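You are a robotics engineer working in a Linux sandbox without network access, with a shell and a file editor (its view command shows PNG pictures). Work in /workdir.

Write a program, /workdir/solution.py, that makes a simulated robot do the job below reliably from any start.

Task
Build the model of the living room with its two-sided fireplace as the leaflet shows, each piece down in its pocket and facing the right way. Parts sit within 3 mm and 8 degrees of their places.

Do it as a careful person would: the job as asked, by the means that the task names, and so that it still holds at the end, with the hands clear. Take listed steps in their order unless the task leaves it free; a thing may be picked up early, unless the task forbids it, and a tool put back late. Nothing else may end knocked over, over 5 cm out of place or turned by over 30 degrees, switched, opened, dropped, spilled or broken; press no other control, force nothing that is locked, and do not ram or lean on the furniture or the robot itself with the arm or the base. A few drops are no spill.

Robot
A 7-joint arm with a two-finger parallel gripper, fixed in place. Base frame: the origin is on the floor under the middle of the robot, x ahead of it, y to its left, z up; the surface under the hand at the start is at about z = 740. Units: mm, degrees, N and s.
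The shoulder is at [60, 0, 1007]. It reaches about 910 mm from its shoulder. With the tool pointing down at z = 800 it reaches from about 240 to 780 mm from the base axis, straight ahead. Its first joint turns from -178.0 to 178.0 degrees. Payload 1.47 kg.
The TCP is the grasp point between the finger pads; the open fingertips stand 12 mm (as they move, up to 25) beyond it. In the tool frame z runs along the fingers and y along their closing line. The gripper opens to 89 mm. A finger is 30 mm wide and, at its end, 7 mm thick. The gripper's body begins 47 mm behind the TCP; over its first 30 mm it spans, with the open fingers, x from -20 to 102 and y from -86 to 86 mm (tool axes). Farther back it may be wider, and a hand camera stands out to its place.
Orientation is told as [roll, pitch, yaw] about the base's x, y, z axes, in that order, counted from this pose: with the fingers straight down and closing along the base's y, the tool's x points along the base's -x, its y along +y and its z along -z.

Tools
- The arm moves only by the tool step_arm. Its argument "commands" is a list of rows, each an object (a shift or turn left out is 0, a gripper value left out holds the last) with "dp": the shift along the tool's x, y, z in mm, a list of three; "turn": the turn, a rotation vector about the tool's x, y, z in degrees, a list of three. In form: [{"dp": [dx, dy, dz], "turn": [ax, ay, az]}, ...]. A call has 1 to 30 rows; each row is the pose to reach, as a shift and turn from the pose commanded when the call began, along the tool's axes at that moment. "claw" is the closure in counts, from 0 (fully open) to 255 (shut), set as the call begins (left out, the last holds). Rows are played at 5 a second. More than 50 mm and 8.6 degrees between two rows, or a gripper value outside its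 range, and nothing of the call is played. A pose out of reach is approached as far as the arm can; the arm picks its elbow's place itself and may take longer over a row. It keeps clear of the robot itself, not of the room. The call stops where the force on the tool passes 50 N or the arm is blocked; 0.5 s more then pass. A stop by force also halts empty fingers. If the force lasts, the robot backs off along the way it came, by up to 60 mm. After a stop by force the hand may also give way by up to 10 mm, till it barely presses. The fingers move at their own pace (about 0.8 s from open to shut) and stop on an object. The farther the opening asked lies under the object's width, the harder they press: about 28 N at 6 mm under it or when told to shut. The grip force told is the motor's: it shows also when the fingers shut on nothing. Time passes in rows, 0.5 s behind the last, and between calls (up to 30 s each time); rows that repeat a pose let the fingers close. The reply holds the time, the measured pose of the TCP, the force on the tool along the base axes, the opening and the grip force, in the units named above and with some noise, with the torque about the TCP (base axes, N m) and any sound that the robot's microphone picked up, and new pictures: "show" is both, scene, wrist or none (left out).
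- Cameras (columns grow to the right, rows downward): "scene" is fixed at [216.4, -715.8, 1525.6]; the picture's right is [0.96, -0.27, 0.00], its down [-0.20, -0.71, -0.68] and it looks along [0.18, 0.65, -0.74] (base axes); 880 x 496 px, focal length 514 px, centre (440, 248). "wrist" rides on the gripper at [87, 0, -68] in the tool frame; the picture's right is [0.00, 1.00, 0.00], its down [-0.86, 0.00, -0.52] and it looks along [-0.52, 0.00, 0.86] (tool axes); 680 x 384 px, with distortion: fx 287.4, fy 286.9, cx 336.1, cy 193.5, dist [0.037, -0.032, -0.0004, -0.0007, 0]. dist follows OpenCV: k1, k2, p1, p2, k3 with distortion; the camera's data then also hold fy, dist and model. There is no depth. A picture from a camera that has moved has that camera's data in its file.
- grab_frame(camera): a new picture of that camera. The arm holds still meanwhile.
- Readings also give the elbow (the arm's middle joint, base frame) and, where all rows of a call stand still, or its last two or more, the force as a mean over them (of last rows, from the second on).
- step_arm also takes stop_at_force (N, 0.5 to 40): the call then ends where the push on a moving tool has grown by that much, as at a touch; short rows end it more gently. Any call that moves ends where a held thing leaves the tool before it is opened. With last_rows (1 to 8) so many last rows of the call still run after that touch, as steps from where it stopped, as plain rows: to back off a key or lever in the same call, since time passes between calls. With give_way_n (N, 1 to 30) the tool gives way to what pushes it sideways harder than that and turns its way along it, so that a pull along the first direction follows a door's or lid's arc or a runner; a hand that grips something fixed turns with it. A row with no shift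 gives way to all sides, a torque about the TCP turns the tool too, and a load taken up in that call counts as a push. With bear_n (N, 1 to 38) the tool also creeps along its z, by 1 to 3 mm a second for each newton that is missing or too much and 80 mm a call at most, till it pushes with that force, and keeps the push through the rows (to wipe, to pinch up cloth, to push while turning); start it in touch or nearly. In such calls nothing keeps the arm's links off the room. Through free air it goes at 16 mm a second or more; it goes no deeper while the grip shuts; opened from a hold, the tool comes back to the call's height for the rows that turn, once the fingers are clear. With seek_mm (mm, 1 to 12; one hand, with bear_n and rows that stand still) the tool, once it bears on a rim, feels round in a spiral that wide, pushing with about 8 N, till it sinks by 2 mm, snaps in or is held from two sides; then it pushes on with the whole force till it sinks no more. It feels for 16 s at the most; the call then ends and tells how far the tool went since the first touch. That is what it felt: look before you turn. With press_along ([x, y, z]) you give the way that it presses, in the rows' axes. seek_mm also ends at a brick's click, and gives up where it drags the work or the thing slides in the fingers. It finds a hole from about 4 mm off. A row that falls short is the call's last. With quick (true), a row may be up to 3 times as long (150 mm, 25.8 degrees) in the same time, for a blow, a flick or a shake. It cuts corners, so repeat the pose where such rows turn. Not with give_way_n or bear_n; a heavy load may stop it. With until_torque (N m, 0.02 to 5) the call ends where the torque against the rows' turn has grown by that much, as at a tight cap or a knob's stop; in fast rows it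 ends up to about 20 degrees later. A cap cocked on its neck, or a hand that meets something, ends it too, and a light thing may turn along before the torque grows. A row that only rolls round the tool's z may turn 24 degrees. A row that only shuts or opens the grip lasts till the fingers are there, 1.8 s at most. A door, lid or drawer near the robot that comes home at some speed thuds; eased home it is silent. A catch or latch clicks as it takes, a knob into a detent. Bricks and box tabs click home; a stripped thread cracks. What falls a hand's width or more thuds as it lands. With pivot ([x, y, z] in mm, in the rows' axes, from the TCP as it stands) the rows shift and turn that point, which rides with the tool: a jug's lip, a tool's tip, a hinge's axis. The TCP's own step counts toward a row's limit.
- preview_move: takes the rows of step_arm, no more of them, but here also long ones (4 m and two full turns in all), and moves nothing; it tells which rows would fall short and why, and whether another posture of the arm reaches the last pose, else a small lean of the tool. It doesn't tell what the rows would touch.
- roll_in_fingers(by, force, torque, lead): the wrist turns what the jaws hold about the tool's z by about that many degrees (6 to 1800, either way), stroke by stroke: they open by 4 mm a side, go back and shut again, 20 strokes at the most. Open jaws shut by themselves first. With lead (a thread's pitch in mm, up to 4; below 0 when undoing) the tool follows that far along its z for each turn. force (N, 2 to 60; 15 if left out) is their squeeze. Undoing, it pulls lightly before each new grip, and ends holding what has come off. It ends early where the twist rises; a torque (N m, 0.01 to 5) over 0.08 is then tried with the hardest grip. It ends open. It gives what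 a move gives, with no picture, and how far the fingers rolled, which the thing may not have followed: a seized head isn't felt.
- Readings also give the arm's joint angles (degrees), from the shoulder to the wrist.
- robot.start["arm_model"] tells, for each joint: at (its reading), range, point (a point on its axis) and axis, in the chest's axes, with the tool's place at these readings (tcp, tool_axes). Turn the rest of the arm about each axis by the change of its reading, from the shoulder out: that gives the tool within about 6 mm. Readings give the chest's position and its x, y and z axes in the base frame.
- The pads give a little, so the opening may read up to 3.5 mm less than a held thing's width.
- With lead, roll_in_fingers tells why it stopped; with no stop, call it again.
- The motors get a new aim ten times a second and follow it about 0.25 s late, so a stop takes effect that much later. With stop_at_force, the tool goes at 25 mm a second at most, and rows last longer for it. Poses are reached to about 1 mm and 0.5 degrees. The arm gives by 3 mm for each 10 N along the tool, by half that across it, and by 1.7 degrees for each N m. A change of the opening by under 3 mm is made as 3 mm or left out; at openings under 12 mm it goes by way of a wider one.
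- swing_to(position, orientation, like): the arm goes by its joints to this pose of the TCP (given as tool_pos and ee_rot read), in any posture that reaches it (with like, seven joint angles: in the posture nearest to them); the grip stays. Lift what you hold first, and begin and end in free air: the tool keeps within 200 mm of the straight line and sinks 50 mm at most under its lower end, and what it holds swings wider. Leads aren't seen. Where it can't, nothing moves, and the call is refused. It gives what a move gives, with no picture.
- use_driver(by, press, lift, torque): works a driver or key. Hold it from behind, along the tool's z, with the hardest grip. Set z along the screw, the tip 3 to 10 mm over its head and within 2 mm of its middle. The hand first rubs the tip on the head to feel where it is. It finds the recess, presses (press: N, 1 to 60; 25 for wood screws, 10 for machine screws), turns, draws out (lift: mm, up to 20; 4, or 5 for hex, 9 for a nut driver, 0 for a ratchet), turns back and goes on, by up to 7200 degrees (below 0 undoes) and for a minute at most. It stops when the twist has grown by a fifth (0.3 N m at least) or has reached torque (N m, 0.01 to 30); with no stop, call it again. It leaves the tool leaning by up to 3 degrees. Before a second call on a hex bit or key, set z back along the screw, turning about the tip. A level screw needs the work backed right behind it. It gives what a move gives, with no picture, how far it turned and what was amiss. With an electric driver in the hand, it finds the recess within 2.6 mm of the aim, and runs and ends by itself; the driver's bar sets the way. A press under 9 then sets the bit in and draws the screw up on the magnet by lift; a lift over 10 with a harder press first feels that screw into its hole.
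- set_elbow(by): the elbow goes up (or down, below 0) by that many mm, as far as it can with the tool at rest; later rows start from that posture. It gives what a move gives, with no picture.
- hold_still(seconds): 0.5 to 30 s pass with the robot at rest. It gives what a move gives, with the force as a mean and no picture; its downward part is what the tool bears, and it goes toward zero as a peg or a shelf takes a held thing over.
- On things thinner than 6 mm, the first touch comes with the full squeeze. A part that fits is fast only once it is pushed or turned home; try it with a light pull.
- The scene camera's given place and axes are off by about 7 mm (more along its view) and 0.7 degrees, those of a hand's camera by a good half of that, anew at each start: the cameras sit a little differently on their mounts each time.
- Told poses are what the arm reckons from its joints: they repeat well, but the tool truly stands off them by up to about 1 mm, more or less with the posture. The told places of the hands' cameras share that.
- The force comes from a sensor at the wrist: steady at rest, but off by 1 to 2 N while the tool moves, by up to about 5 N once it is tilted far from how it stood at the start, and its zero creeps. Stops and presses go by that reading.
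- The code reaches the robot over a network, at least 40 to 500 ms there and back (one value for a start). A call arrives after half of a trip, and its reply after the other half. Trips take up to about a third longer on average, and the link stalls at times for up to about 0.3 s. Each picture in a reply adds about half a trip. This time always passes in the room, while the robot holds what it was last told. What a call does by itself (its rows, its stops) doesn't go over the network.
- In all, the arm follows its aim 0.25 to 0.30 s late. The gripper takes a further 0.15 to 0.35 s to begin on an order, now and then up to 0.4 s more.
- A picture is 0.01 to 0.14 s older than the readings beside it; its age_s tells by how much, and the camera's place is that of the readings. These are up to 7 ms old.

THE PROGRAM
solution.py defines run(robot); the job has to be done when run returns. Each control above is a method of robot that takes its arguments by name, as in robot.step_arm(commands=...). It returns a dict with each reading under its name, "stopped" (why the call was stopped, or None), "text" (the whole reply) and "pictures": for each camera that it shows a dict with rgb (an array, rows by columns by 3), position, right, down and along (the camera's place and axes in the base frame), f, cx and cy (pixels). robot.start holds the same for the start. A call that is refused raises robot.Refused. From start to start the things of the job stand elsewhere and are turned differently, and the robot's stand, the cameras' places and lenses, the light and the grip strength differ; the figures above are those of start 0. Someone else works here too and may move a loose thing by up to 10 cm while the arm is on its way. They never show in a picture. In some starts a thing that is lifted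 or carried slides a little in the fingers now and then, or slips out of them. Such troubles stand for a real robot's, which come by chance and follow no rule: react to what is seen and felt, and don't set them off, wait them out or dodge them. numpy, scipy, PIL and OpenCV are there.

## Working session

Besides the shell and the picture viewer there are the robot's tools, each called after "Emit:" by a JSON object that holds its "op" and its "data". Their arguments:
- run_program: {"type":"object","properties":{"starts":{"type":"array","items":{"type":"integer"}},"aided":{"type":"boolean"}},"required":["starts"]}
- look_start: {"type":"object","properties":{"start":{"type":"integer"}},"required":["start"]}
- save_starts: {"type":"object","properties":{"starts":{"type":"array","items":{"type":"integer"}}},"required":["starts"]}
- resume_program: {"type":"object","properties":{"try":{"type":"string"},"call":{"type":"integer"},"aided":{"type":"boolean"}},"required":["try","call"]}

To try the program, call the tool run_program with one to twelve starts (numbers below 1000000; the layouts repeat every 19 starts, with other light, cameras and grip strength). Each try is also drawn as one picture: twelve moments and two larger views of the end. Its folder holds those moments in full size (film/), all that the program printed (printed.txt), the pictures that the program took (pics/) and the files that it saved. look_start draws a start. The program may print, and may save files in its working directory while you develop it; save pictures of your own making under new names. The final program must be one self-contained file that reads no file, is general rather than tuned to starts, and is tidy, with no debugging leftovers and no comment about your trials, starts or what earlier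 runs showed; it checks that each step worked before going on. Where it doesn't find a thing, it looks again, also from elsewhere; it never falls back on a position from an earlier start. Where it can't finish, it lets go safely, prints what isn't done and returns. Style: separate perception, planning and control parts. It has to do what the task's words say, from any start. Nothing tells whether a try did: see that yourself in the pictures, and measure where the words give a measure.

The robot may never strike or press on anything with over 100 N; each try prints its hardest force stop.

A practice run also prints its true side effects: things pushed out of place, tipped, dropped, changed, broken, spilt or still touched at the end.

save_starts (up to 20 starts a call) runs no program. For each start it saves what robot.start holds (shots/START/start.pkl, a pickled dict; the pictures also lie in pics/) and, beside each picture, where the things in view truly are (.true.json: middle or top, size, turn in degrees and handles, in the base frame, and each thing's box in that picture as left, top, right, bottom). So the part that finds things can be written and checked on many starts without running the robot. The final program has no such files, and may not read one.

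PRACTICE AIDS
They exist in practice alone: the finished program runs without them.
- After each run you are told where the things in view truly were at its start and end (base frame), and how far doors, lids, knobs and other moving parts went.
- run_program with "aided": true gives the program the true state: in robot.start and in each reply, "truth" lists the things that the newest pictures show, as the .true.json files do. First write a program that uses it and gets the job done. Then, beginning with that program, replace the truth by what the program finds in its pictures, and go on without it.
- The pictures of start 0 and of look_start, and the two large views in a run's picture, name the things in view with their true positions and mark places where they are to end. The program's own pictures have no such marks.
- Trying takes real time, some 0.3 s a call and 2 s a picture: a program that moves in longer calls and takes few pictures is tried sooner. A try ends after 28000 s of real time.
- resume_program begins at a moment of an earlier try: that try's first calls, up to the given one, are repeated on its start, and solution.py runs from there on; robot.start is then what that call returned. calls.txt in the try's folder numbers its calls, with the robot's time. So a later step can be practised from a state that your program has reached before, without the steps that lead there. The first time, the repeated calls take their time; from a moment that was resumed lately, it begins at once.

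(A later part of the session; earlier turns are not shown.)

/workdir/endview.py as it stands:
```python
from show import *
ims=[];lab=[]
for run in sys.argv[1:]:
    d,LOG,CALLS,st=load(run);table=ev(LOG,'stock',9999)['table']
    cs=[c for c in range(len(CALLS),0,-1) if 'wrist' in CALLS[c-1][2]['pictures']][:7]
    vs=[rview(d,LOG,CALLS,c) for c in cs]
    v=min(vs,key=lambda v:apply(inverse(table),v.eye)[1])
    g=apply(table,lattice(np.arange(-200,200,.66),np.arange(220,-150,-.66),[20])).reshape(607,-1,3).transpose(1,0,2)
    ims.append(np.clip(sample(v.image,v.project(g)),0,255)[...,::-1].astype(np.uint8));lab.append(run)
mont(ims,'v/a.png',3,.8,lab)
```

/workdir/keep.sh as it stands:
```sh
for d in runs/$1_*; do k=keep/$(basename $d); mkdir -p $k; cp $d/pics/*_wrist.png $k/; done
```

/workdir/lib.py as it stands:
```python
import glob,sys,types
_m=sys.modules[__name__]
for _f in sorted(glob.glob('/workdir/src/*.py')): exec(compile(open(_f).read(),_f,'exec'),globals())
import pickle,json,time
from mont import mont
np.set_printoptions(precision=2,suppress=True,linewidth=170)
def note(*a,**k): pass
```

Emit:
{"op": "run_program", "data": {"starts": [201,202,203,204,205,206,207,208,209,210]}}

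```text
start 201: the program ran to its end; ended at 904 s after 319 calls; force stops 0; side effects: none; picture: runs/025_start201/film.png
truly, at the start (base frame, mm): model hearth middle [480.0, 317.0, 753.0], turned -90.0 degrees; model log fire middle [471.0, 452.0, 755.0], turned 91.0 degrees; model firebox middle [425.0, -444.0, 774.0], turned 23.0 degrees; model mantel middle [433.0, -264.0, 750.0], turned 4.0 degrees; model chimney middle [592.0, -398.0, 768.0], turned -72.0 degrees; model sofa corner middle [321.0, 386.0, 766.0], turned -84.0 degrees; model sofa seat middle [323.0, 311.0, 766.0], turned -90.0 degrees; model sofa seat middle [395.0, 238.0, 766.0], turned 125.0 degrees; model coffee table middle [481.0, 384.0, 757.0], turned -1.0 degrees; model media unit middle [558.0, 368.0, 758.0], turned -85.0 degrees; model television middle [527.0, -328.0, 767.0], turned 1.0 degrees; model ottoman middle [329.0, 236.0, 758.0], turned -87.0 degrees; model ottoman middle [335.0, -245.0, 758.0], turned 98.0 degrees; model armchair middle [399.0, 390.0, 771.0], turned -82.0 degrees; model armchair middle [362.0, -400.0, 771.0], turned -3.0 degrees; model pedestal table middle [457.0, -363.0, 765.0], turned -14.0 degrees
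truly, at the end (base frame, mm): model hearth middle [471.0, -28.0, 763.0], turned 93.0 degrees; model log fire middle [470.0, -28.0, 782.0], turned -87.0 degrees; model firebox middle [471.0, -28.0, 798.0], turned -87.0 degrees; model mantel middle [470.0, -28.0, 818.0], turned 93.0 degrees; model chimney middle [471.0, -28.0, 846.0], turned -88.0 degrees; model sofa corner middle [369.0, 131.0, 776.0], turned -87.0 degrees; model sofa seat middle [416.0, 133.0, 776.0], turned -177.0 degrees; model sofa seat middle [371.0, 84.0, 776.0], turned -87.0 degrees; model coffee table middle [454.0, 63.0, 767.0], turned 93.0 degrees; model media unit middle [563.0, 101.0, 768.0], turned -87.0 degrees; model television middle [563.0, 100.0, 799.0], turned -87.0 degrees; model ottoman middle [393.0, -88.0, 768.0], turned 34.0 degrees; model armchair middle [397.0, -144.0, 781.0], turned 3.0 degrees; model armchair middle [518.0, -138.0, 781.0], turned 3.0 degrees; model pedestal table middle [457.0, -135.0, 775.0], turned 36.0 degrees; model vase middle [457.0, -135.0, 805.0], turned 73.0 degrees
The model is built.

start 202: the program ran to its end; ended at 916 s after 334 calls; force stops 0; side effects: none; picture: runs/025_start202/film.png
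truly, at the start (base frame, mm): model hearth middle [503.0, 298.0, 753.0], turned 1.0 degrees; model log fire middle [423.0, 327.0, 760.0], turned 94.0 degrees; model firebox middle [493.0, -246.0, 776.0], turned 177.0 degrees; model mantel middle [412.0, -261.0, 750.0], turned 30.0 degrees; model chimney middle [547.0, -364.0, 768.0], turned 1.0 degrees; model sofa corner middle [344.0, 424.0, 766.0], turned -88.0 degrees; model sofa seat middle [341.0, 349.0, 766.0], turned -94.0 degrees; model sofa seat middle [421.0, 275.0, 766.0], turned -95.0 degrees; model coffee table middle [504.0, 413.0, 757.0], turned -5.0 degrees; model media unit middle [580.0, 392.0, 758.0], turned -89.0 degrees; model television middle [530.0, -429.0, 762.0], turned 164.0 degrees; model ottoman middle [360.0, 265.0, 758.0], turned 145.0 degrees; model ottoman middle [430.0, -377.0, 758.0], turned -139.0 degrees; model armchair middle [419.0, 406.0, 771.0], turned 116.0 degrees; model armchair middle [335.0, -339.0, 771.0], turned -22.0 degrees; model pedestal table middle [491.0, -329.0, 765.0], turned -153.0 degrees
truly, at the end (base frame, mm): model hearth middle [451.0, 2.0, 763.0], turned -92.0 degrees; model log fire middle [451.0, 2.0, 782.0], turned 89.0 degrees; model firebox middle [451.0, 2.0, 798.0], turned -91.0 degrees; model mantel middle [452.0, 1.0, 818.0], turned 89.0 degrees; model chimney middle [451.0, 2.0, 846.0], turned 89.0 degrees; model sofa corner middle [363.0, 167.0, 776.0], turned -91.0 degrees; model sofa seat middle [410.0, 166.0, 776.0], turned 178.0 degrees; model sofa seat middle [361.0, 119.0, 776.0], turned -92.0 degrees; model coffee table middle [442.0, 93.0, 767.0], turned 89.0 degrees; model media unit middle [553.0, 122.0, 768.0], turned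 -92.0 degrees; model television middle [554.0, 122.0, 799.0], turned -92.0 degrees; model ottoman middle [370.0, -54.0, 768.0], turned 170.0 degrees; model ottoman middle [492.0, -57.0, 768.0], turned -129.0 degrees; model armchair middle [491.0, -113.0, 781.0], turned -2.0 degrees; model armchair middle [369.0, -110.0, 781.0], turned -1.0 degrees; model pedestal table middle [429.0, -105.0, 775.0], turned -117.0 degrees
The model is built.

start 203: the program ran to its end; ended at 990 s after 314 calls; force stops 0; side effects: none; picture: runs/025_start203/film.png
truly, at the start (base frame, mm): model hearth middle [188.0, 614.0, 753.0], turned 48.0 degrees; model log fire middle [95.0, 589.0, 760.0], turned -40.0 degrees; model firebox middle [583.0, 256.0, 776.0], turned 126.0 degrees; model mantel middle [533.0, 190.0, 750.0], turned 41.0 degrees; model chimney middle [744.0, 234.0, 768.0], turned 51.0 degrees; model sofa corner middle [-13.0, 585.0, 766.0], turned -41.0 degrees; model sofa seat middle [39.0, 532.0, 766.0], turned -47.0 degrees; model sofa seat middle [148.0, 538.0, 766.0], turned -48.0 degrees; model coffee table middle [105.0, 693.0, 757.0], turned 42.0 degrees; model media unit middle [172.0, 734.0, 758.0], turned -42.0 degrees; model television middle [697.0, 206.0, 767.0], turned -67.0 degrees; model ottoman middle [115.0, 469.0, 758.0], turned -135.0 degrees; model ottoman middle [644.0, 79.0, 758.0], turned 146.0 degrees; model armchair middle [28.0, 625.0, 771.0], turned 45.0 degrees; model armchair middle [590.0, 59.0, 771.0], turned 42.0 degrees; model pedestal table middle [609.0, 148.0, 765.0], turned -42.0 degrees
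truly, at the end (base frame, mm): model hearth middle [407.0, 405.0, 763.0], turned -40.0 degrees; model log fire middle [408.0, 406.0, 782.0], turned -41.0 degrees; model firebox middle [407.0, 405.0, 798.0], turned -40.0 degrees; model mantel middle [408.0, 405.0, 818.0], turned 141.0 degrees; model chimney middle [408.0, 405.0, 846.0], turned -39.0 degrees; model sofa corner middle [223.0, 440.0, 776.0], turned -40.0 degrees; model sofa seat middle [259.0, 410.0, 776.0], turned -41.0 degrees; model sofa seat middle [254.0, 476.0, 776.0], turned -131.0 degrees; model coffee table middle [331.0, 456.0, 767.0], turned 139.0 degrees; model media unit middle [378.0, 559.0, 768.0], turned -41.0 degrees; model television middle [378.0, 560.0, 799.0], turned -41.0 degrees; model ottoman middle [398.0, 308.0, 768.0], turned -110.0 degrees; model ottoman middle [478.0, 400.0, 768.0], turned 106.0 degrees; model armchair middle [521.0, 364.0, 781.0], turned 50.0 degrees; model armchair middle [441.0, 271.0, 781.0], turned 50.0 degrees; model pedestal table middle [477.0, 322.0, 775.0], turned -23.0 degrees
television: the piece does not seem to sit in its place; looking again
The model is built.

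start 204: the program ran to its end; ended at 884 s after 308 calls; force stops 0; side effects: none; picture: runs/025_start204/film.png
truly, at the start (base frame, mm): model hearth middle [512.0, 173.0, 753.0], turned -3.0 degrees; model log fire middle [450.0, 224.0, 760.0], turned -144.0 degrees; model firebox middle [467.0, -353.0, 776.0], turned -8.0 degrees; model mantel middle [387.0, -348.0, 750.0], turned -4.0 degrees; model chimney middle [470.0, -481.0, 768.0], turned 160.0 degrees; model sofa corner middle [363.0, 311.0, 766.0], turned -92.0 degrees; model sofa seat middle [577.0, 309.0, 766.0], turned -91.0 degrees; model sofa seat middle [436.0, 173.0, 766.0], turned -179.0 degrees; model coffee table middle [514.0, 262.0, 757.0], turned 3.0 degrees; model media unit middle [596.0, 219.0, 758.0], turned 109.0 degrees; model television middle [507.0, -553.0, 762.0], turned -20.0 degrees; model ottoman middle [377.0, 155.0, 758.0], turned -92.0 degrees; model ottoman middle [289.0, -329.0, 758.0], turned -82.0 degrees; model armchair middle [441.0, 305.0, 771.0], turned -90.0 degrees; model armchair middle [298.0, -473.0, 771.0], turned -11.0 degrees; model pedestal table middle [380.0, -479.0, 765.0], turned -151.0 degrees
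truly, at the end (base frame, mm): model hearth middle [456.0, -118.0, 763.0], turned -95.0 degrees; model log fire middle [456.0, -119.0, 782.0], turned -95.0 degrees; model firebox middle [456.0, -118.0, 798.0], turned -94.0 degrees; model mantel middle [455.0, -118.0, 818.0], turned 86.0 degrees; model chimney middle [455.0, -119.0, 846.0], turned -94.0 degrees; model sofa corner middle [376.0, 52.0, 776.0], turned -95.0 degrees; model sofa seat middle [373.0, 6.0, 776.0], turned -95.0 degrees; model sofa seat middle [424.0, 48.0, 776.0], turned 175.0 degrees; model coffee table middle [451.0, -26.0, 767.0], turned 85.0 degrees; model media unit middle [564.0, -3.0, 768.0], turned 85.0 degrees; model television middle [564.0, -4.0, 799.0], turned -95.0 degrees; model ottoman middle [371.0, -168.0, 768.0], turned 151.0 degrees; model armchair middle [367.0, -224.0, 781.0], turned -4.0 degrees; model armchair middle [488.0, -234.0, 781.0], turned -5.0 degrees; model pedestal table middle [428.0, -223.0, 775.0], turned -98.0 degrees; model vase middle [428.0, -223.0, 805.0], turned -60.0 degrees
The model is built.

start 205: the program ran to its end; ended at 989 s after 321 calls; force stops 0; side effects: none; picture: runs/025_start205/film.png
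truly, at the start (base frame, mm): model hearth middle [291.0, 515.0, 753.0], turned 45.0 degrees; model log fire middle [217.0, 523.0, 760.0], turned -147.0 degrees; model firebox middle [652.0, 131.0, 776.0], turned 40.0 degrees; model mantel middle [576.0, 53.0, 750.0], turned 49.0 degrees; model chimney middle [796.0, 88.0, 768.0], turned 46.0 degrees; model sofa corner middle [89.0, 496.0, 766.0], turned -44.0 degrees; model sofa seat middle [161.0, 401.0, 766.0], turned -119.0 degrees; model sofa seat middle [227.0, 444.0, 766.0], turned -172.0 degrees; model coffee table middle [338.0, 569.0, 757.0], turned -44.0 degrees; model media unit middle [224.0, 621.0, 758.0], turned 24.0 degrees; model television middle [730.0, 61.0, 767.0], turned -179.0 degrees; model ottoman middle [191.0, 356.0, 758.0], turned -138.0 degrees; model ottoman middle [650.0, -142.0, 753.0], turned 12.0 degrees; model armchair middle [146.0, 533.0, 771.0], turned -90.0 degrees; model armchair middle [612.0, -30.0, 771.0], turned -87.0 degrees; model pedestal table middle [495.0, 33.0, 765.0], turned -85.0 degrees
truly, at the end (base frame, mm): model hearth middle [471.0, 279.0, 763.0], turned -47.0 degrees; model log fire middle [471.0, 279.0, 782.0], turned 133.0 degrees; model firebox middle [471.0, 279.0, 798.0], turned -47.0 degrees; model mantel middle [471.0, 279.0, 818.0], turned 133.0 degrees; model chimney middle [471.0, 279.0, 846.0], turned -47.0 degrees; model sofa corner middle [291.0, 333.0, 776.0], turned -47.0 degrees; model sofa seat middle [323.0, 299.0, 776.0], turned -47.0 degrees; model sofa seat middle [325.0, 365.0, 776.0], turned -137.0 degrees; model coffee table middle [399.0, 337.0, 767.0], turned -47.0 degrees; model media unit middle [457.0, 436.0, 768.0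], turned 133.0 degrees; model television middle [457.0, 436.0, 799.0], turned -47.0 degrees; model ottoman middle [540.0, 267.0, 768.0], turned 112.0 degrees; model ottoman middle [451.0, 183.0, 768.0], turned -84.0 degrees; model armchair middle [578.0, 226.0, 781.0], turned 43.0 degrees; model armchair middle [490.0, 142.0, 781.0], turned 43.0 degrees; model pedestal table middle [531.0, 189.0, 775.0], turned -83.0 degrees
fire: another piece has been moved; looking again
The model is built.

start 206: the program ran to its end; ended at 1109 s after 419 calls; force stops 0; side effects: none; picture: runs/025_start206/film.png
truly, at the start (base frame, mm): model hearth middle [429.0, 299.0, 753.0], turned 4.0 degrees; model log fire middle [373.0, 343.0, 760.0], turned -138.0 degrees; model firebox middle [506.0, -240.0, 776.0], turned 4.0 degrees; model mantel middle [427.0, -253.0, 750.0], turned 8.0 degrees; model chimney middle [597.0, -359.0, 768.0], turned 10.0 degrees; model sofa corner middle [264.0, 419.0, 766.0], turned -85.0 degrees; model sofa seat middle [265.0, 344.0, 766.0], turned -91.0 degrees; model sofa seat middle [348.0, 272.0, 766.0], turned -92.0 degrees; model coffee table middle [425.0, 414.0, 757.0], turned -2.0 degrees; model media unit middle [505.0, 367.0, 758.0], turned 65.0 degrees; model television middle [534.0, -326.0, 767.0], turned -116.0 degrees; model ottoman middle [292.0, 269.0, 758.0], turned 108.0 degrees; model ottoman middle [348.0, -248.0, 758.0], turned -83.0 degrees; model armchair middle [360.0, 432.0, 771.0], turned -34.0 degrees; model armchair middle [349.0, -407.0, 771.0], turned -90.0 degrees; model pedestal table middle [438.0, -338.0, 765.0], turned -83.0 degrees
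truly, at the end (base frame, mm): model hearth middle [447.0, 0.0, 763.0], turned -84.0 degrees; model log fire middle [446.0, 0.0, 782.0], turned 96.0 degrees; model firebox middle [447.0, 0.0, 798.0], turned -84.0 degrees; model mantel middle [447.0, 0.0, 818.0], turned 97.0 degrees; model chimney middle [447.0, 0.0, 846.0], turned 97.0 degrees; model sofa corner middle [336.0, 152.0, 776.0], turned -83.0 degrees; model sofa seat middle [382.0, 157.0, 776.0], turned -174.0 degrees; model sofa seat middle [341.0, 105.0, 776.0], turned -84.0 degrees; model coffee table middle [425.0, 90.0, 767.0], turned 97.0 degrees; model media unit middle [530.0, 134.0, 768.0], turned 97.0 degrees; model television middle [530.0, 134.0, 799.0], turned -84.0 degrees; model ottoman middle [495.0, -52.0, 768.0], turned -23.0 degrees; model ottoman middle [374.0, -65.0, 768.0], turned -113.0 degrees; model armchair middle [502.0, -107.0, 781.0], turned 7.0 degrees; model armchair middle [380.0, -121.0, 781.0], turned 6.0 degrees; model pedestal table middle [441.0, -108.0, 775.0], turned 2.0 degrees
ottoman: the piece slipped in the fingers or out of them; looking again
ottoman: the piece is not where it was; looking again
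The model is built.

start 207: the program ran to its end; ended at 1323 s after 432 calls; force stops 0; side effects: none; picture: runs/025_start207/film.png
truly, at the start (base frame, mm): model hearth middle [487.0, 172.0, 753.0], turned 6.0 degrees; model log fire middle [380.0, 207.0, 760.0], turned 173.0 degrees; model firebox middle [537.0, -311.0, 774.0], turned 4.0 degrees; model mantel middle [418.0, -352.0, 750.0], turned 178.0 degrees; model chimney middle [602.0, -480.0, 768.0], turned 7.0 degrees; model sofa corner middle [320.0, 286.0, 766.0], turned -83.0 degrees; model sofa seat middle [318.0, 179.0, 766.0], turned -158.0 degrees; model sofa seat middle [407.0, 142.0, 766.0], turned -90.0 degrees; model coffee table middle [480.0, 286.0, 757.0], turned 0.0 degrees; model media unit middle [557.0, 271.0, 758.0], turned -84.0 degrees; model television middle [524.0, -427.0, 767.0], turned -145.0 degrees; model ottoman middle [326.0, 115.0, 758.0], turned -20.0 degrees; model ottoman middle [351.0, -376.0, 758.0], turned -152.0 degrees; model armchair middle [420.0, 293.0, 771.0], turned 33.0 degrees; model armchair middle [386.0, -482.0, 771.0], turned -26.0 degrees; model pedestal table middle [400.0, -564.0, 760.0], turned 4.0 degrees
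truly, at the end (base frame, mm): model hearth middle [474.0, -125.0, 763.0], turned -86.0 degrees; model log fire middle [474.0, -125.0, 782.0], turned 94.0 degrees; model firebox middle [474.0, -125.0, 798.0], turned -86.0 degrees; model mantel middle [474.0, -125.0, 818.0], turned -87.0 degrees; model chimney middle [474.0, -124.0, 846.0], turned 94.0 degrees; model sofa corner middle [371.0, 32.0, 776.0], turned -87.0 degrees; model sofa seat middle [374.0, -15.0, 776.0], turned -86.0 degrees; model sofa seat middle [418.0, 35.0, 776.0], turned -177.0 degrees; model coffee table middle [457.0, -34.0, 767.0], turned 94.0 degrees; model media unit middle [564.0, 4.0, 768.0], turned 94.0 degrees; model television middle [564.0, 4.0, 799.0], turned -86.0 degrees; model ottoman middle [398.0, -186.0, 768.0], turned -132.0 degrees; model armchair middle [402.0, -243.0, 781.0], turned 4.0 degrees; model armchair middle [523.0, -235.0, 781.0], turned 4.0 degrees; model pedestal table middle [462.0, -233.0, 775.0], turned 33.0 degrees; model vase middle [462.0, -233.0, 805.0], turned -23.0 degrees
chimney: the piece slipped in the fingers or out of them; looking again
vase: the piece slipped in the fingers or out of them; looking again
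vase: the piece slipped in the fingers or out of them; looking again
The model is built.

start 208: the program ran to its end; ended at 1140 s after 379 calls; force stops 0; side effects: none; picture: runs/025_start208/film.png
truly, at the start (base frame, mm): model hearth middle [350.0, 485.0, 753.0], turned 41.0 degrees; model log fire middle [262.0, 496.0, 760.0], turned -79.0 degrees; model firebox middle [718.0, 64.0, 776.0], turned -59.0 degrees; model mantel middle [624.0, 33.0, 750.0], turned 40.0 degrees; model chimney middle [825.0, 31.0, 768.0], turned 42.0 degrees; model sofa corner middle [147.0, 482.0, 766.0], turned -48.0 degrees; model sofa seat middle [197.0, 439.0, 766.0], turned 79.0 degrees; model sofa seat middle [284.0, 407.0, 766.0], turned -137.0 degrees; model coffee table middle [266.0, 578.0, 757.0], turned -79.0 degrees; model media unit middle [349.0, 607.0, 758.0], turned -49.0 degrees; model television middle [665.0, -204.0, 762.0], turned 60.0 degrees; model ottoman middle [241.0, 365.0, 758.0], turned -51.0 degrees; model ottoman middle [570.0, -33.0, 758.0], turned -110.0 degrees; model armchair middle [207.0, 531.0, 771.0], turned -46.0 degrees; model armchair middle [641.0, -96.0, 771.0], turned 101.0 degrees; model pedestal table middle [678.0, -34.0, 765.0], turned -51.0 degrees
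truly, at the end (base frame, mm): model hearth middle [511.0, 228.0, 763.0], turned -50.0 degrees; model log fire middle [511.0, 227.0, 782.0], turned -50.0 degrees; model firebox middle [511.0, 228.0, 798.0], turned -50.0 degrees; model mantel middle [511.0, 228.0, 818.0], turned 130.0 degrees; model chimney middle [511.0, 228.0, 846.0], turned -50.0 degrees; model sofa corner middle [335.0, 293.0, 776.0], turned -50.0 degrees; model sofa seat middle [365.0, 257.0, 776.0], turned -50.0 degrees; model sofa seat middle [371.0, 323.0, 776.0], turned -141.0 degrees; model coffee table middle [443.0, 290.0, 767.0], turned -50.0 degrees; model media unit middle [507.0, 385.0, 768.0], turned -50.0 degrees; model television middle [507.0, 385.0, 799.0], turned -49.0 degrees; model ottoman middle [486.0, 133.0, 768.0], turned -176.0 degrees; model ottoman middle [580.0, 211.0, 768.0], turned -85.0 degrees; model armchair middle [615.0, 168.0, 781.0], turned 40.0 degrees; model armchair middle [521.0, 89.0, 781.0], turned 40.0 degrees; model pedestal table middle [565.0, 133.0, 775.0], turned 8.0 degrees
plant: the piece does not go in; looking again
The model is built.

start 209: the program ran to its end; ended at 1189 s after 424 calls; force stops 0; side effects: none; picture: runs/025_start209/film.png
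truly, at the start (base frame, mm): model hearth middle [451.0, 312.0, 753.0], turned 2.0 degrees; model log fire middle [369.0, 361.0, 760.0], turned -86.0 degrees; model firebox middle [500.0, -229.0, 776.0], turned -2.0 degrees; model mantel middle [420.0, -233.0, 750.0], turned 2.0 degrees; model chimney middle [578.0, -357.0, 768.0], turned 4.0 degrees; model sofa corner middle [291.0, 436.0, 766.0], turned -87.0 degrees; model sofa seat middle [289.0, 361.0, 766.0], turned -93.0 degrees; model sofa seat middle [358.0, 289.0, 766.0], turned 134.0 degrees; model coffee table middle [423.0, 443.0, 757.0], turned -174.0 degrees; model media unit middle [511.0, 392.0, 758.0], turned -97.0 degrees; model television middle [476.0, -364.0, 767.0], turned 125.0 degrees; model ottoman middle [292.0, 286.0, 758.0], turned -90.0 degrees; model ottoman middle [325.0, -336.0, 758.0], turned -115.0 degrees; model armchair middle [369.0, 436.0, 771.0], turned -85.0 degrees; model armchair middle [409.0, -321.0, 771.0], turned -83.0 degrees; model pedestal table middle [405.0, -429.0, 760.0], turned -32.0 degrees
truly, at the end (base frame, mm): model hearth middle [454.0, 6.0, 763.0], turned -87.0 degrees; model log fire middle [454.0, 6.0, 782.0], turned -87.0 degrees; model firebox middle [455.0, 5.0, 798.0], turned 93.0 degrees; model mantel middle [455.0, 5.0, 818.0], turned 93.0 degrees; model chimney middle [455.0, 5.0, 846.0], turned 93.0 degrees; model sofa corner middle [352.0, 163.0, 776.0], turned -87.0 degrees; model sofa seat middle [354.0, 117.0, 776.0], turned -87.0 degrees; model sofa seat middle [399.0, 166.0, 776.0], turned -177.0 degrees; model coffee table middle [437.0, 97.0, 767.0], turned -87.0 degrees; model media unit middle [545.0, 134.0, 768.0], turned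 -86.0 degrees; model television middle [545.0, 134.0, 799.0], turned -87.0 degrees; model ottoman middle [499.0, -49.0, 768.0], turned 137.0 degrees; model ottoman middle [376.0, -55.0, 768.0], turned -146.0 degrees; model armchair middle [501.0, -104.0, 781.0], turned 3.0 degrees; model armchair middle [380.0, -111.0, 781.0], turned 4.0 degrees; model pedestal table middle [441.0, -102.0, 775.0], turned 40.0 degrees
corner: the fingers met something; looking again
seat: the piece slipped in the fingers or out of them; looking again
seat: the piece slipped in the fingers or out of them; looking again
armchair: the piece slipped in the fingers or out of them; looking again
armchair: another piece has been moved; looking again
The model is built.

start 210: the program ran to its end; ended at 1032 s after 343 calls; force stops 0; side effects: none; picture: runs/025_start210/film.png
truly, at the start (base frame, mm): model hearth middle [267.0, 572.0, 753.0], turned 47.0 degrees; model log fire middle [136.0, 709.0, 755.0], turned 171.0 degrees; model firebox middle [638.0, 196.0, 776.0], turned 42.0 degrees; model mantel middle [582.0, 138.0, 750.0], turned 46.0 degrees; model chimney middle [783.0, 157.0, 768.0], turned 48.0 degrees; model sofa corner middle [65.0, 547.0, 766.0], turned -42.0 degrees; model sofa seat middle [124.0, 482.0, 766.0], turned -171.0 degrees; model sofa seat middle [235.0, 490.0, 766.0], turned -147.0 degrees; model coffee table middle [186.0, 653.0, 757.0], turned 41.0 degrees; model media unit middle [254.0, 693.0, 758.0], turned -43.0 degrees; model television middle [708.0, 107.0, 767.0], turned 53.0 degrees; model ottoman middle [171.0, 441.0, 758.0], turned -45.0 degrees; model ottoman middle [746.0, 28.0, 753.0], turned 10.0 degrees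; model armchair middle [121.0, 602.0, 771.0], turned -40.0 degrees; model armchair middle [620.0, -11.0, 771.0], turned 39.0 degrees; model pedestal table middle [643.0, 77.0, 765.0], turned -45.0 degrees
truly, at the end (base frame, mm): model hearth middle [452.0, 340.0, 763.0], turned -45.0 degrees; model log fire middle [452.0, 339.0, 782.0], turned 135.0 degrees; model firebox middle [453.0, 340.0, 798.0], turned -45.0 degrees; model mantel middle [453.0, 340.0, 818.0], turned 135.0 degrees; model chimney middle [453.0, 339.0, 846.0], turned 135.0 degrees; model sofa corner middle [271.0, 390.0, 776.0], turned -45.0 degrees; model sofa seat middle [304.0, 423.0, 776.0], turned -135.0 degrees; model sofa seat middle [304.0, 356.0, 776.0], turned -45.0 degrees; model coffee table middle [379.0, 396.0, 767.0], turned 135.0 degrees; model media unit middle [435.0, 496.0, 768.0], turned -45.0 degrees; model television middle [435.0, 496.0, 799.0], turned -45.0 degrees; model ottoman middle [436.0, 243.0, 768.0], turned -80.0 degrees; model armchair middle [475.0, 204.0, 781.0], turned 45.0 degrees; model armchair middle [561.0, 289.0, 781.0], turned 45.0 degrees; model pedestal table middle [515.0, 251.0, 775.0], turned -7.0 degrees; model vase middle [515.0, 252.0, 805.0], turned -139.0 degrees
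firebox: the piece slipped in the fingers or out of them; looking again
media unit: the fingers met something; looking again
The model is built.
```

```bash
cd /workdir && export OMP_NUM_THREADS=1 OPENBLAS_NUM_THREADS=1; sh keep.sh 025; python3 brief.py runs/025_start20{3,6,7,8,9} runs/025_start210 2>&1 | cut -c1-220 | head -120; cat brief.py | head -30; python3 endview.py 2>&1 | tail -3
```

```text
Traceback (most recent call last):
  File "/workdir/brief.py", line 3, in <module>
    d,LOG,CALLS,st=load(r);print('==',r,len(CALLS));out=[];plain=0
                   ~~~~^^^
  File "/workdir/show.py", line 4, in load
    d=glob.glob(f'/workdir/runs/{run}*')[0];return (d,*pickle.load(open(d+'/log.pkl','rb')))
      ~~~~~~~~~~~~~~~~~~~~~~~~~~~~~~~~~~^^^
IndexError: list index out of range
from show import *
for r in sys.argv[1:]:
    d,LOG,CALLS,st=load(r);print('==',r,len(CALLS));out=[];plain=0
    for e in LOG:
        w=e['what'];c=e['call']
        if w=='plan': out.append(f"[{c} {e['kind'][:7]}{'' if e['final'] else '>park'}"+(f" lean{e['lean']:.0f}" if e['lean']>20 else '')+']')
        if w=='setback' and c>20: out.append(f"\n  {c} SETBACK {e['why']}")
        if w=='candidate' and e['taken'] and c>40: out.append(f"FOUND({e['kind']} {e['credit']:.2f} tilt{angle_between(e['pose'][:3,2],UP):.0f} {apply(inverse(ev(LOG,'stock',c)['table']),apply(e['pose'],SHAPES[e['kind']].middle)).round()})")
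        if w=='searched' and e['missing']: out.append(f"MISSING {e['missing']}")
        if w=='seated' and e['amount']>30 and (e['seated']<.33 or e['displaced']): out.append(f"UNSEATED?({c} {e['kind']} n{e['views']} a{e['amount']:.0f} s{e['seated']:.2f} f{e['free']:.2f} r{e['raised']:.1f} {e['off'].round(1)})")
        if w=='gone' and e['amount']>20 and e['credit']<.28: out.append(f"GONE?({c} {e['kind']} a{e['amount']:.0f} {e['credit']:.2f})")
        if w=='sight' and e['credit']<.3: out.append(f"SIGHT({c} {e['credit']:.2f})")
        if w=='held' and (e['slid']>e['kept']+.08 or e['kept']<.5): out.append(f"SLID({c} {e['kept']:.2f}>{e['slid']:.2f} {e['by'][[0,2,4]].round(1)})")
        if w=='insert' and e['left']>1.4: out.append(f"LEFT({c} {e['left']:.1f})")
    print(' '.join(out))
  File "/workdir/mont.py", line 4, in mont
    h=max(i.shape[0] for i in ims); w=max(i.shape[1] for i in ims)
ValueError: max() iterable argument is empty
```

```bash
cd /workdir && export OMP_NUM_THREADS=1 OPENBLAS_NUM_THREADS=1; python3 brief.py 025_start20{3,6,7,8,9} 025_start210 2>&1 | cut -c1-900; python3 endview.py 025_start20{1,2,3,4,5,6,7,8,9} 025_start210
```

```text
== 025_start203 314
[27 hearth] [43 fire] [59 firebox] [74 mantel] [88 chimney] [100 corner] [112 seat] [125 seat] [139 media u] [153 coffee ] [164 televis] UNSEATED?(176 television n1 a100 s0.57 f0.62 r2.5 [-1.1  1.   1.3  1.   2.  -0.3]) 
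  178 SETBACK television: the piece does not seem to sit in its place [185 armchai] SIGHT(188 0.30) [200 armchai] [212 ottoman] [226 ottoman] [239 pedesta] [250 vase] [262 window] [278 lamp] [296 plant]
== 025_start206 419
[26 hearth] [44 fire] [58 firebox] LEFT(71 3.5) [78 mantel] [96 chimney] SLID(105 0.50>0.79 [-0.  5.  0.]) [112 corner] [125 seat] [139 seat] SLID(147 0.34>0.65 [-0.   3.6 -0. ]) LEFT(154 4.6) LEFT(161 4.5) LEFT(169 5.5) SLID(171 0.50>0.51 [ 0.   0.2 -0. ]) LEFT(177 4.5) SLID(179 0.50>0.50 [ 0.   0.2 -0. ]) LEFT(183 5.0) SLID(185 0.48>0.50 [ 0.   0.2 -0. ]) LEFT(189 4.4) LEFT(197 2.0) [199 media u] [212 coffee ] [225 televis] SLID(232 0.43>0.66 [ 0.   3.2 -0. ]) [238 armchai] [255 armchai] [268 ottoman] 
  276 SETBACK ottoman: the piece slipped in the fingers or out of them FOUND(ottoman 0.80 tilt89 [296. -10.  18.]) [283 ottoman] [299 ottoman>park] [312 ottoman>park lean30] SIGHT(313 0.14) 
  315 SETBACK ottoman: the piece is not where it was FOUND(ottoman 0.79 tilt90 [-325.  -49.   18.]) [322 ottoman>park lean45] [333 ottoman] [348 pedesta] [362 vase] [376 window] [389 lamp] [400 plant]
== 025_start207 432
[28 hearth] [41 fire] [53 firebox] [71 mantel] [87 chimney] 
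  96 SETBACK chimney: the piece slipped in the fingers or out of them FOUND(chimney 0.86 tilt18 [331.  43.  36.]) FOUND(television 0.74 tilt97 [297.   4.  11.]) [103 chimney] [114 corner] [126 seat] [141 seat] SLID(150 0.36>0.85 [-0.   4.8 -0. ]) [155 media u] SLID(163 0.44>0.93 [-0.   1.4  0. ]) [168 coffee ] [179 televis>park] [191 televis>park lean52] [205 televis] [218 armchai] [230 armchai] [245 ottoman] [258 ottoman] [272 pedesta] [283 vase>park] 
  292 SETBACK vase: the piece slipped in the fingers or out of them FOUND(vase 0.60 tilt74 [56. 52. 30.]) [299 ottoman>park] [311 vase>park] [325 ottoman] [342 vase>park lean53] 
  352 SETBACK vase: the piece slipped in the fingers or out of them FOUND(vase 0.80 tilt88 [-412.   20.   16.]) [359 vase>park lean58] [371 vase] SLID(379 0.18>0.78 [0.  3.7 0. ]) [386 window] [399 lamp] SLID(405 0.50>0.84 [-0.   1.4 -0. ]) [412 plant]
== 025_start208 379
[26 hearth] [43 fire] [61 firebox] [75 mantel] [88 chimney] [101 corner] [114 seat] [127 seat] [142 media u] [158 coffee ] [171 televis] [184 armchai] [197 armchai] [210 ottoman] [221 ottoman] [236 pedesta] [246 vase] [260 window] [272 lamp] [284 plant] SLID(290 0.19>0.43 [ 0.  -1.1 -0. ]) SLID(291 0.44>0.44 [0. 0. 0.]) LEFT(294 4.3) SLID(296 0.42>0.42 [ 0. -0. -0.]) LEFT(299 4.3) SLID(301 0.43>0.44 [ 0. -0. -0.]) LEFT(305 5.3) SLID(307 0.42>0.43 [ 0.  -0.1 -0. ]) LEFT(311 4.1) SLID(313 0.43>0.44 [ 0.  -0.1 -0. ]) LEFT(317 5.0) SLID(319 0.42>0.43 [ 0.  -0.1 -0. ]) LEFT(324 4.0) SLID(326 0.41>0.42 [ 0.  -0.2 -0. ]) LEFT(330 4.3) SLID(332 0.41>0.42 [ 0.  -0.1 -0. ]) LEFT(336 3.7) SLID(338 0.41>0.43 [ 0.  -0.2  0. ]) SLID(340 0.43>0.44 [ 0.  -0.2 -0. ]) 
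  349 SETBACK plant: the piece does not go in FOUND(plant 0.75 tilt0 [-517.  -45.   28.]) [357 plant]
== 025_start209 424
[29 hearth] [41 fire] [57 firebox] [75 mantel] LEFT(89 16.2) [96 chimney] [109 corner] 
  114 SETBACK corner: the fingers met something FOUND(corner 0.76 tilt0 [-388. -122.   26.]) [122 corner] [138 seat] 
  147 SETBACK seat: the piece slipped in the fingers or out of them FOUND(seat 0.78 tilt0 [-346.  -28.   26.]) [154 seat] 
  165 SETBACK seat: the piece slipped in the fingers or out of them FOUND(seat 0.83 tilt0 [-332.  -20.   26.]) [172 seat] [186 seat] [199 media u] [212 coffee ] [227 televis] [243 armchai] 
  253 SETBACK armchair: the piece slipped in the fingers or out of them FOUND(armchair 0.64 tilt90 [28. 80. 39.]) [260 armchai>park lean30] [275 armchai] [291 armchai] GONE?(293 pedestal a48 0.17) 
  295 SETBACK armchair: another piece has been moved FOUND(armchair 0.69 tilt0 [349. -62.  31.]) [305 armchai] [318 ottoman] [331 ottoman] [344 pedesta] [356 vase] [369 window] [385 lamp] [401 plant]
== 025_start210 343
[27 hearth] [42 fire] [58 firebox] 
  69 SETBACK firebox: the piece slipped in the fingers or out of them FOUND(firebox 0.63 tilt5 [209.  22.  34.]) [76 firebox] [91 mantel] [105 chimney] [119 corner] [136 seat] [147 seat] [161 media u] 
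  166 SETBACK media unit: the fingers met something FOUND(media unit 0.86 tilt0 [-302.   98.   18.]) [173 media u] [188 coffee ] [202 televis] [217 armchai] SLID(225 0.34>0.85 [0.  3.6 0. ]) [230 armchai] [244 ottoman] [256 ottoman] [269 pedesta] [280 vase] [293 window] [310 lamp] [324 plant]
```

View /workdir/v/a.png

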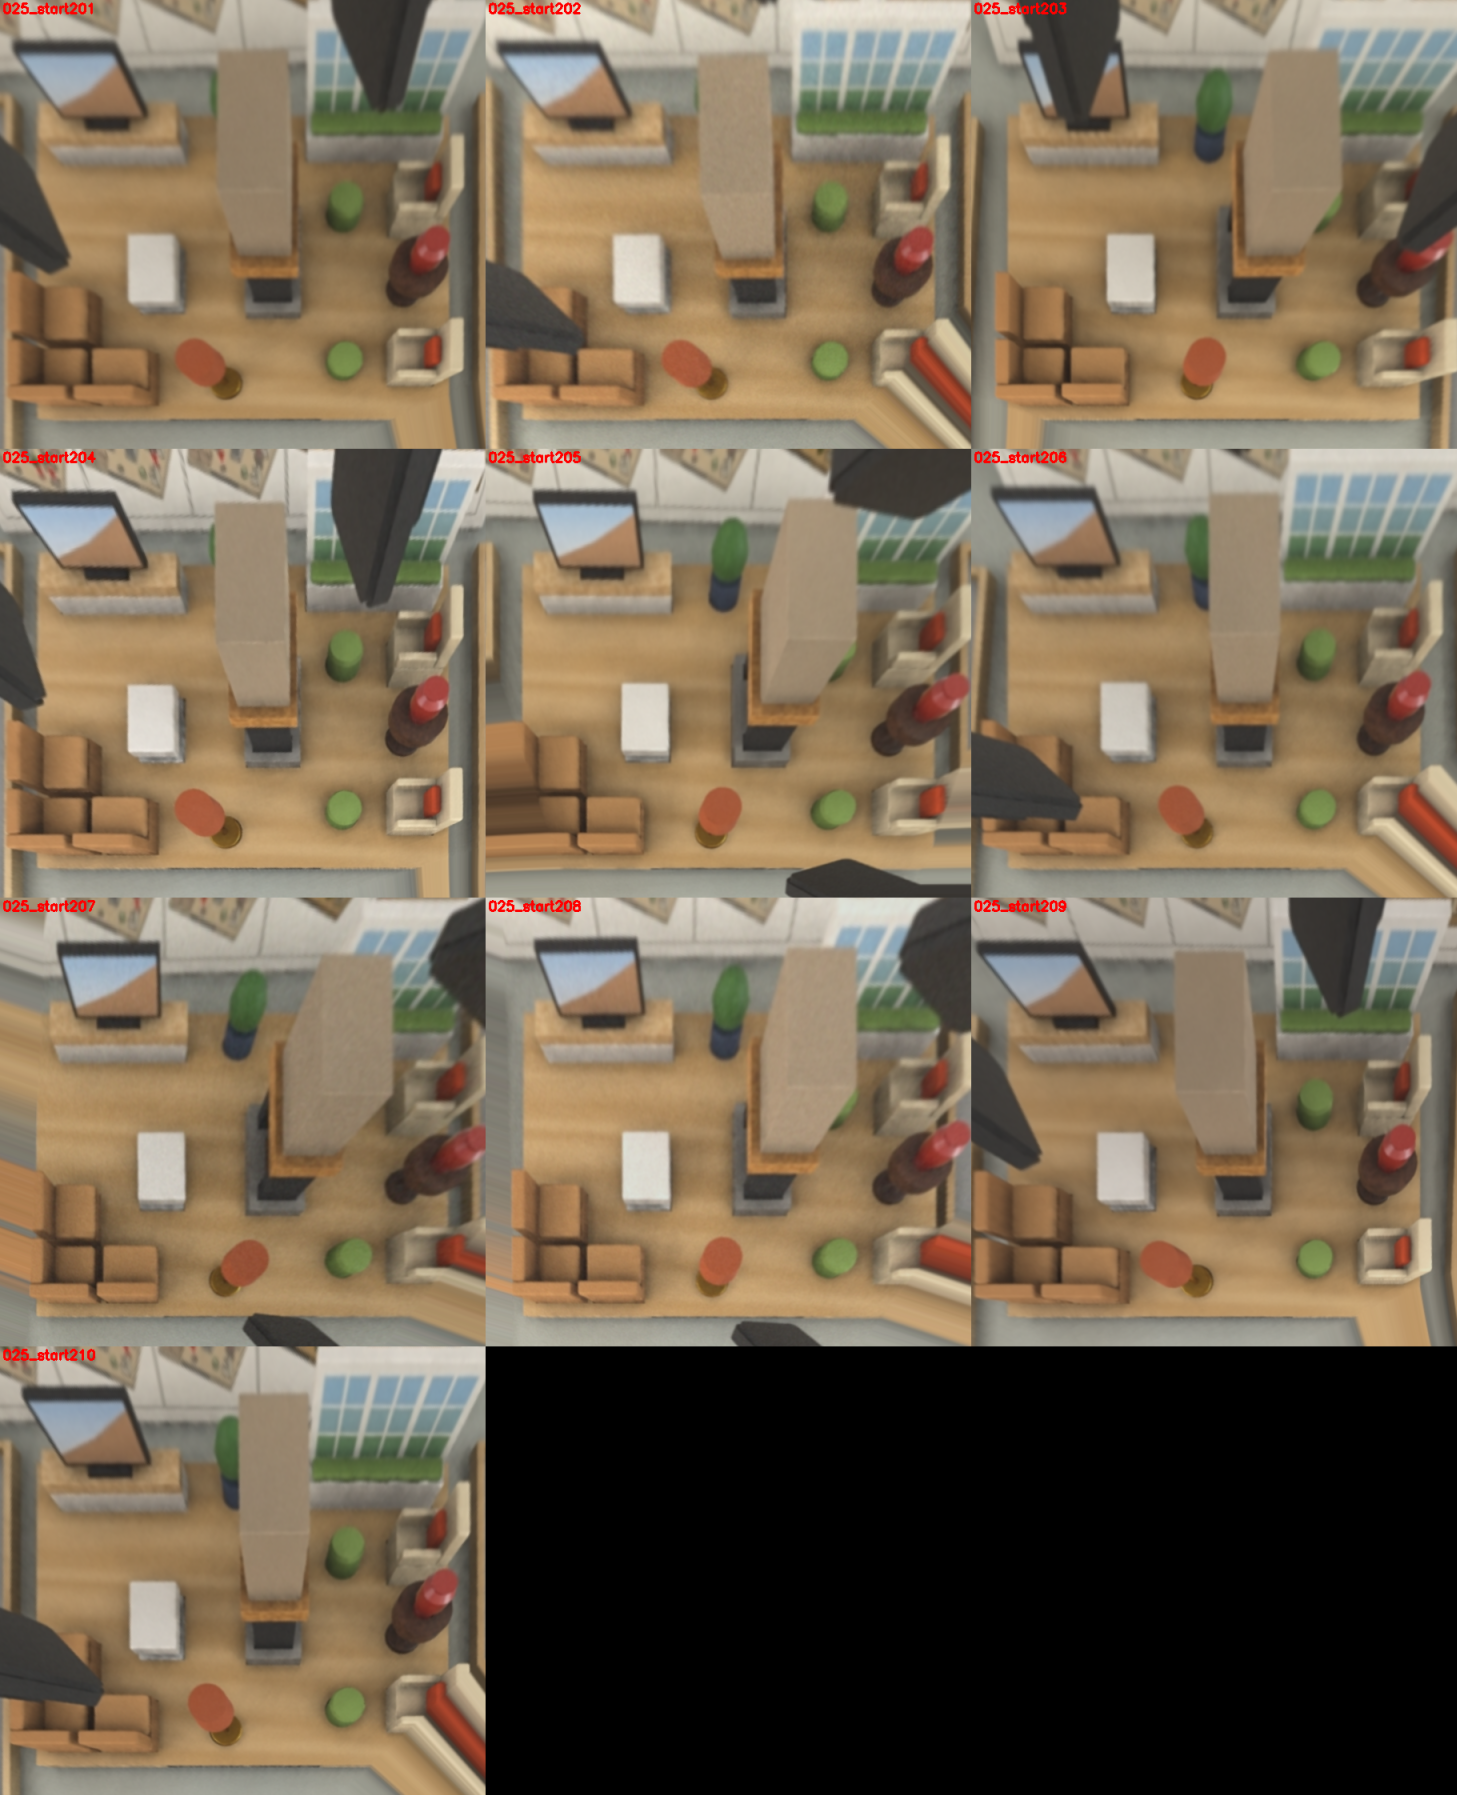

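```bash
cd /workdir && export OMP_NUM_THREADS=1 OPENBLAS_NUM_THREADS=1; python3 show.py 025_start206 139 199 2>&1 | cut -c1-260 | head -120
```

```text
139 seated cpu=47.32 kind=seat amount=84.49 seated=0.62 free=0.61 displaced=False raised=0.48 off=[-1.04  0.59 -0.    0.12  1.11 -0.4 ] views=1
139 plan cpu=47.63 kind=seat cost=3.70 total=3.70 final=True width=10.00 lean=0.00
140 sight cpu=47.73 kind=seat moved=[-0.45  0.25  0.12 -0.   -0.01 -0.34] credit=0.78
140 gone cpu=47.74 kind=media unit amount=44.08 credit=0.84 support=0.87 at=[506.31 366.71 757.89]
140 gone cpu=47.74 kind=coffee table amount=0.00 credit=0.00 support=0.00 at=[425.41 414.11 756.88]
140 gone cpu=47.75 kind=plant amount=66.79 credit=0.73 support=0.77 at=[512.67 270.85 772.46]
140 gone cpu=47.76 kind=armchair amount=0.00 credit=0.00 support=0.00 at=[360.75 431.98 770.88]
140 gone cpu=47.77 kind=ottoman amount=35.12 credit=0.76 support=0.85 at=[292.37 269.18 757.54]
140 gone cpu=47.77 kind=ottoman amount=0.00 credit=0.00 support=0.00 at=[ 348.31 -248.29  757.54]
140 gone cpu=47.78 kind=lamp amount=0.00 credit=0.00 support=0.00 at=[ 429.48 -389.9   781.92]
140 gone cpu=47.78 kind=television amount=0.00 credit=0.00 support=0.00 at=[ 535.24 -326.47  767.39]
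140 gone cpu=47.78 kind=pedestal amount=0.00 credit=0.00 support=0.00 at=[ 438.89 -338.31  764.88]
140 gone cpu=47.78 kind=window amount=0.00 credit=0.00 support=0.00 at=[ 585.54 -242.26  783.01]
140 gone cpu=47.78 kind=armchair amount=0.00 credit=0.00 support=0.00 at=[ 350.1  -407.47  770.9 ]
140 gone cpu=47.79 kind=vase amount=0.00 credit=0.00 support=0.00 at=[ 386.48 -340.15  758.97]
143 sight cpu=47.82 kind=seat moved=[ 0.06  0.13  0.19 -0.01 -0.02  0.16] credit=0.55
145 closed cpu=47.85 kind=seat width=9.90 want=10.00 off=[ 0.52  0.01  0.19 -0.38  0.47 -0.08] marks=142
147 held cpu=47.97 kept=0.34 slid=0.65 by=[-0.01  0.05  3.64 -0.   -0.01 -0.15] moved=[-0.01  0.05  3.64 -0.   -0.01 -0.15]
147 grip cpu=47.97 kind=seat share=0.65 width=9.90
147 plate cpu=47.99 support=0.89 344.48
147 place cpu=48.01 moved=[ 0.08  0.26  0.39  0.   -0.04  0.01] support=0.88 345.87
151 held cpu=48.09 kept=0.56 slid=0.56 by=[-0.01  0.06  0.01 -0.01 -0.01 -0.12] moved=[-0.01  0.06 -0.01 -0.02 -0.   -0.08]
151 grip cpu=48.09 kind=seat share=0.56 width=9.90
151 plate cpu=48.10 support=0.88 225.11
151 place cpu=48.11 moved=[-0.04 -0.5  -0.21  0.05 -0.03  0.15] support=0.87 227.04
154 insert cpu=48.12 kind=seat first=4.69 left=4.59 err=[-0.25 -0.4   8.79 -0.07 -0.08 -0.19] force=[1.1, -0.1, 0.2]
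156 held cpu=48.20 kept=0.52 slid=0.51 by=[-0.    0.1   0.02 -0.03 -0.01 -0.28] moved=[ 0.    0.08 -0.   -0.03 -0.   -0.18]
156 grip cpu=48.20 kind=seat share=0.52 width=9.90
156 plate cpu=48.22 support=0.88 225.78
156 place cpu=48.23 moved=[-0.03  0.03 -0.2   0.03 -0.02 -0.03] support=0.88 226.27
161 insert cpu=48.25 kind=seat first=4.53 left=4.53 err=[-0.26 -0.43  8.23 -0.07  0.35 -0.3 ] force=[1.3, -0.3, 2.4]
163 held cpu=48.33 kept=0.50 slid=0.51 by=[ 0.    0.13  0.03 -0.04 -0.01 -0.25] moved=[ 0.    0.12 -0.   -0.04 -0.   -0.16]
163 grip cpu=48.33 kind=seat share=0.50 width=9.90
163 plate cpu=48.34 support=0.88 221.29
163 place cpu=48.35 moved=[ 0.08 -0.02  0.31 -0.01 -0.02 -0.01] support=0.87 222.52
169 insert cpu=48.37 kind=seat first=6.44 left=5.54 err=[ 1.56 -0.79  8.04  0.06 -0.01  0.23] force=[-0.4, -1.1, 3.5]
171 held cpu=48.44 kept=0.50 slid=0.51 by=[ 0.01  0.11  0.21 -0.04 -0.01 -0.37] moved=[ 0.02  0.06  0.01 -0.05 -0.   -0.19]
171 grip cpu=48.44 kind=seat share=0.50 width=9.90
171 plate cpu=48.46 support=0.87 224.16
171 place cpu=48.47 moved=[ 0.26 -0.21 -0.15  0.01  0.    0.02] support=0.87 224.16
177 insert cpu=48.48 kind=seat first=4.64 left=4.54 err=[-1.89  0.6   7.44  0.08 -0.14  0.22] force=[2.5, -0.7, 2.3]
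179 held cpu=48.55 kept=0.50 slid=0.50 by=[ 0.01  0.11  0.18 -0.04 -0.01 -0.3 ] moved=[ 0.02  0.09  0.01 -0.05 -0.   -0.18]
179 grip cpu=48.55 kind=seat share=0.50 width=9.90
179 plate cpu=48.56 support=0.85 221.88
179 place cpu=48.57 moved=[-0.19  0.12 -0.23 -0.   -0.01  0.04] support=0.85 221.10
183 insert cpu=48.58 kind=seat first=6.44 left=5.04 err=[ 1.24  1.53  7.14  0.27 -0.19  0.05] force=[0.5, 0.7, 2.0]
185 held cpu=48.65 kept=0.48 slid=0.50 by=[ 0.    0.06  0.22 -0.01 -0.01 -0.32] moved=[ 0.02  0.08  0.01 -0.06 -0.   -0.17]
185 grip cpu=48.65 kind=seat share=0.48 width=9.90
185 plate cpu=48.67 support=0.84 221.56
185 place cpu=48.68 moved=[-0.05  0.27  0.47 -0.02 -0.01 -0.09] support=0.84 221.07
189 insert cpu=48.69 kind=seat first=4.55 left=4.35 err=[-0.56 -1.58  7.65  0.16  0.05  0.05] force=[0.8, -0.2, 3.4]
191 held cpu=48.76 kept=0.51 slid=0.51 by=[ 0.   -0.    0.19  0.   -0.   -0.13] moved=[ 0.01 -0.02  0.01 -0.01 -0.   -0.03]
191 grip cpu=48.76 kind=seat share=0.51 width=9.90
191 plate cpu=48.78 support=0.84 220.73
191 place cpu=48.79 moved=[-0.26 -0.02 -0.12 -0.    0.02 -0.02] support=0.84 220.43
197 insert cpu=48.80 kind=seat first=4.01 left=2.01 err=[-0.44  1.24  7.21 -0.16  0.13  0.11] force=[1.8, -0.8, 2.0]
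199 seated cpu=48.84 kind=seat amount=86.93 seated=0.50 free=0.58 displaced=False raised=0.46 off=[-1.11  0.55  0.11  0.04  0.86 -2.52] views=1
199 plan cpu=49.11 kind=media unit cost=2.65 total=2.65 final=True width=26.00 lean=0.00
```

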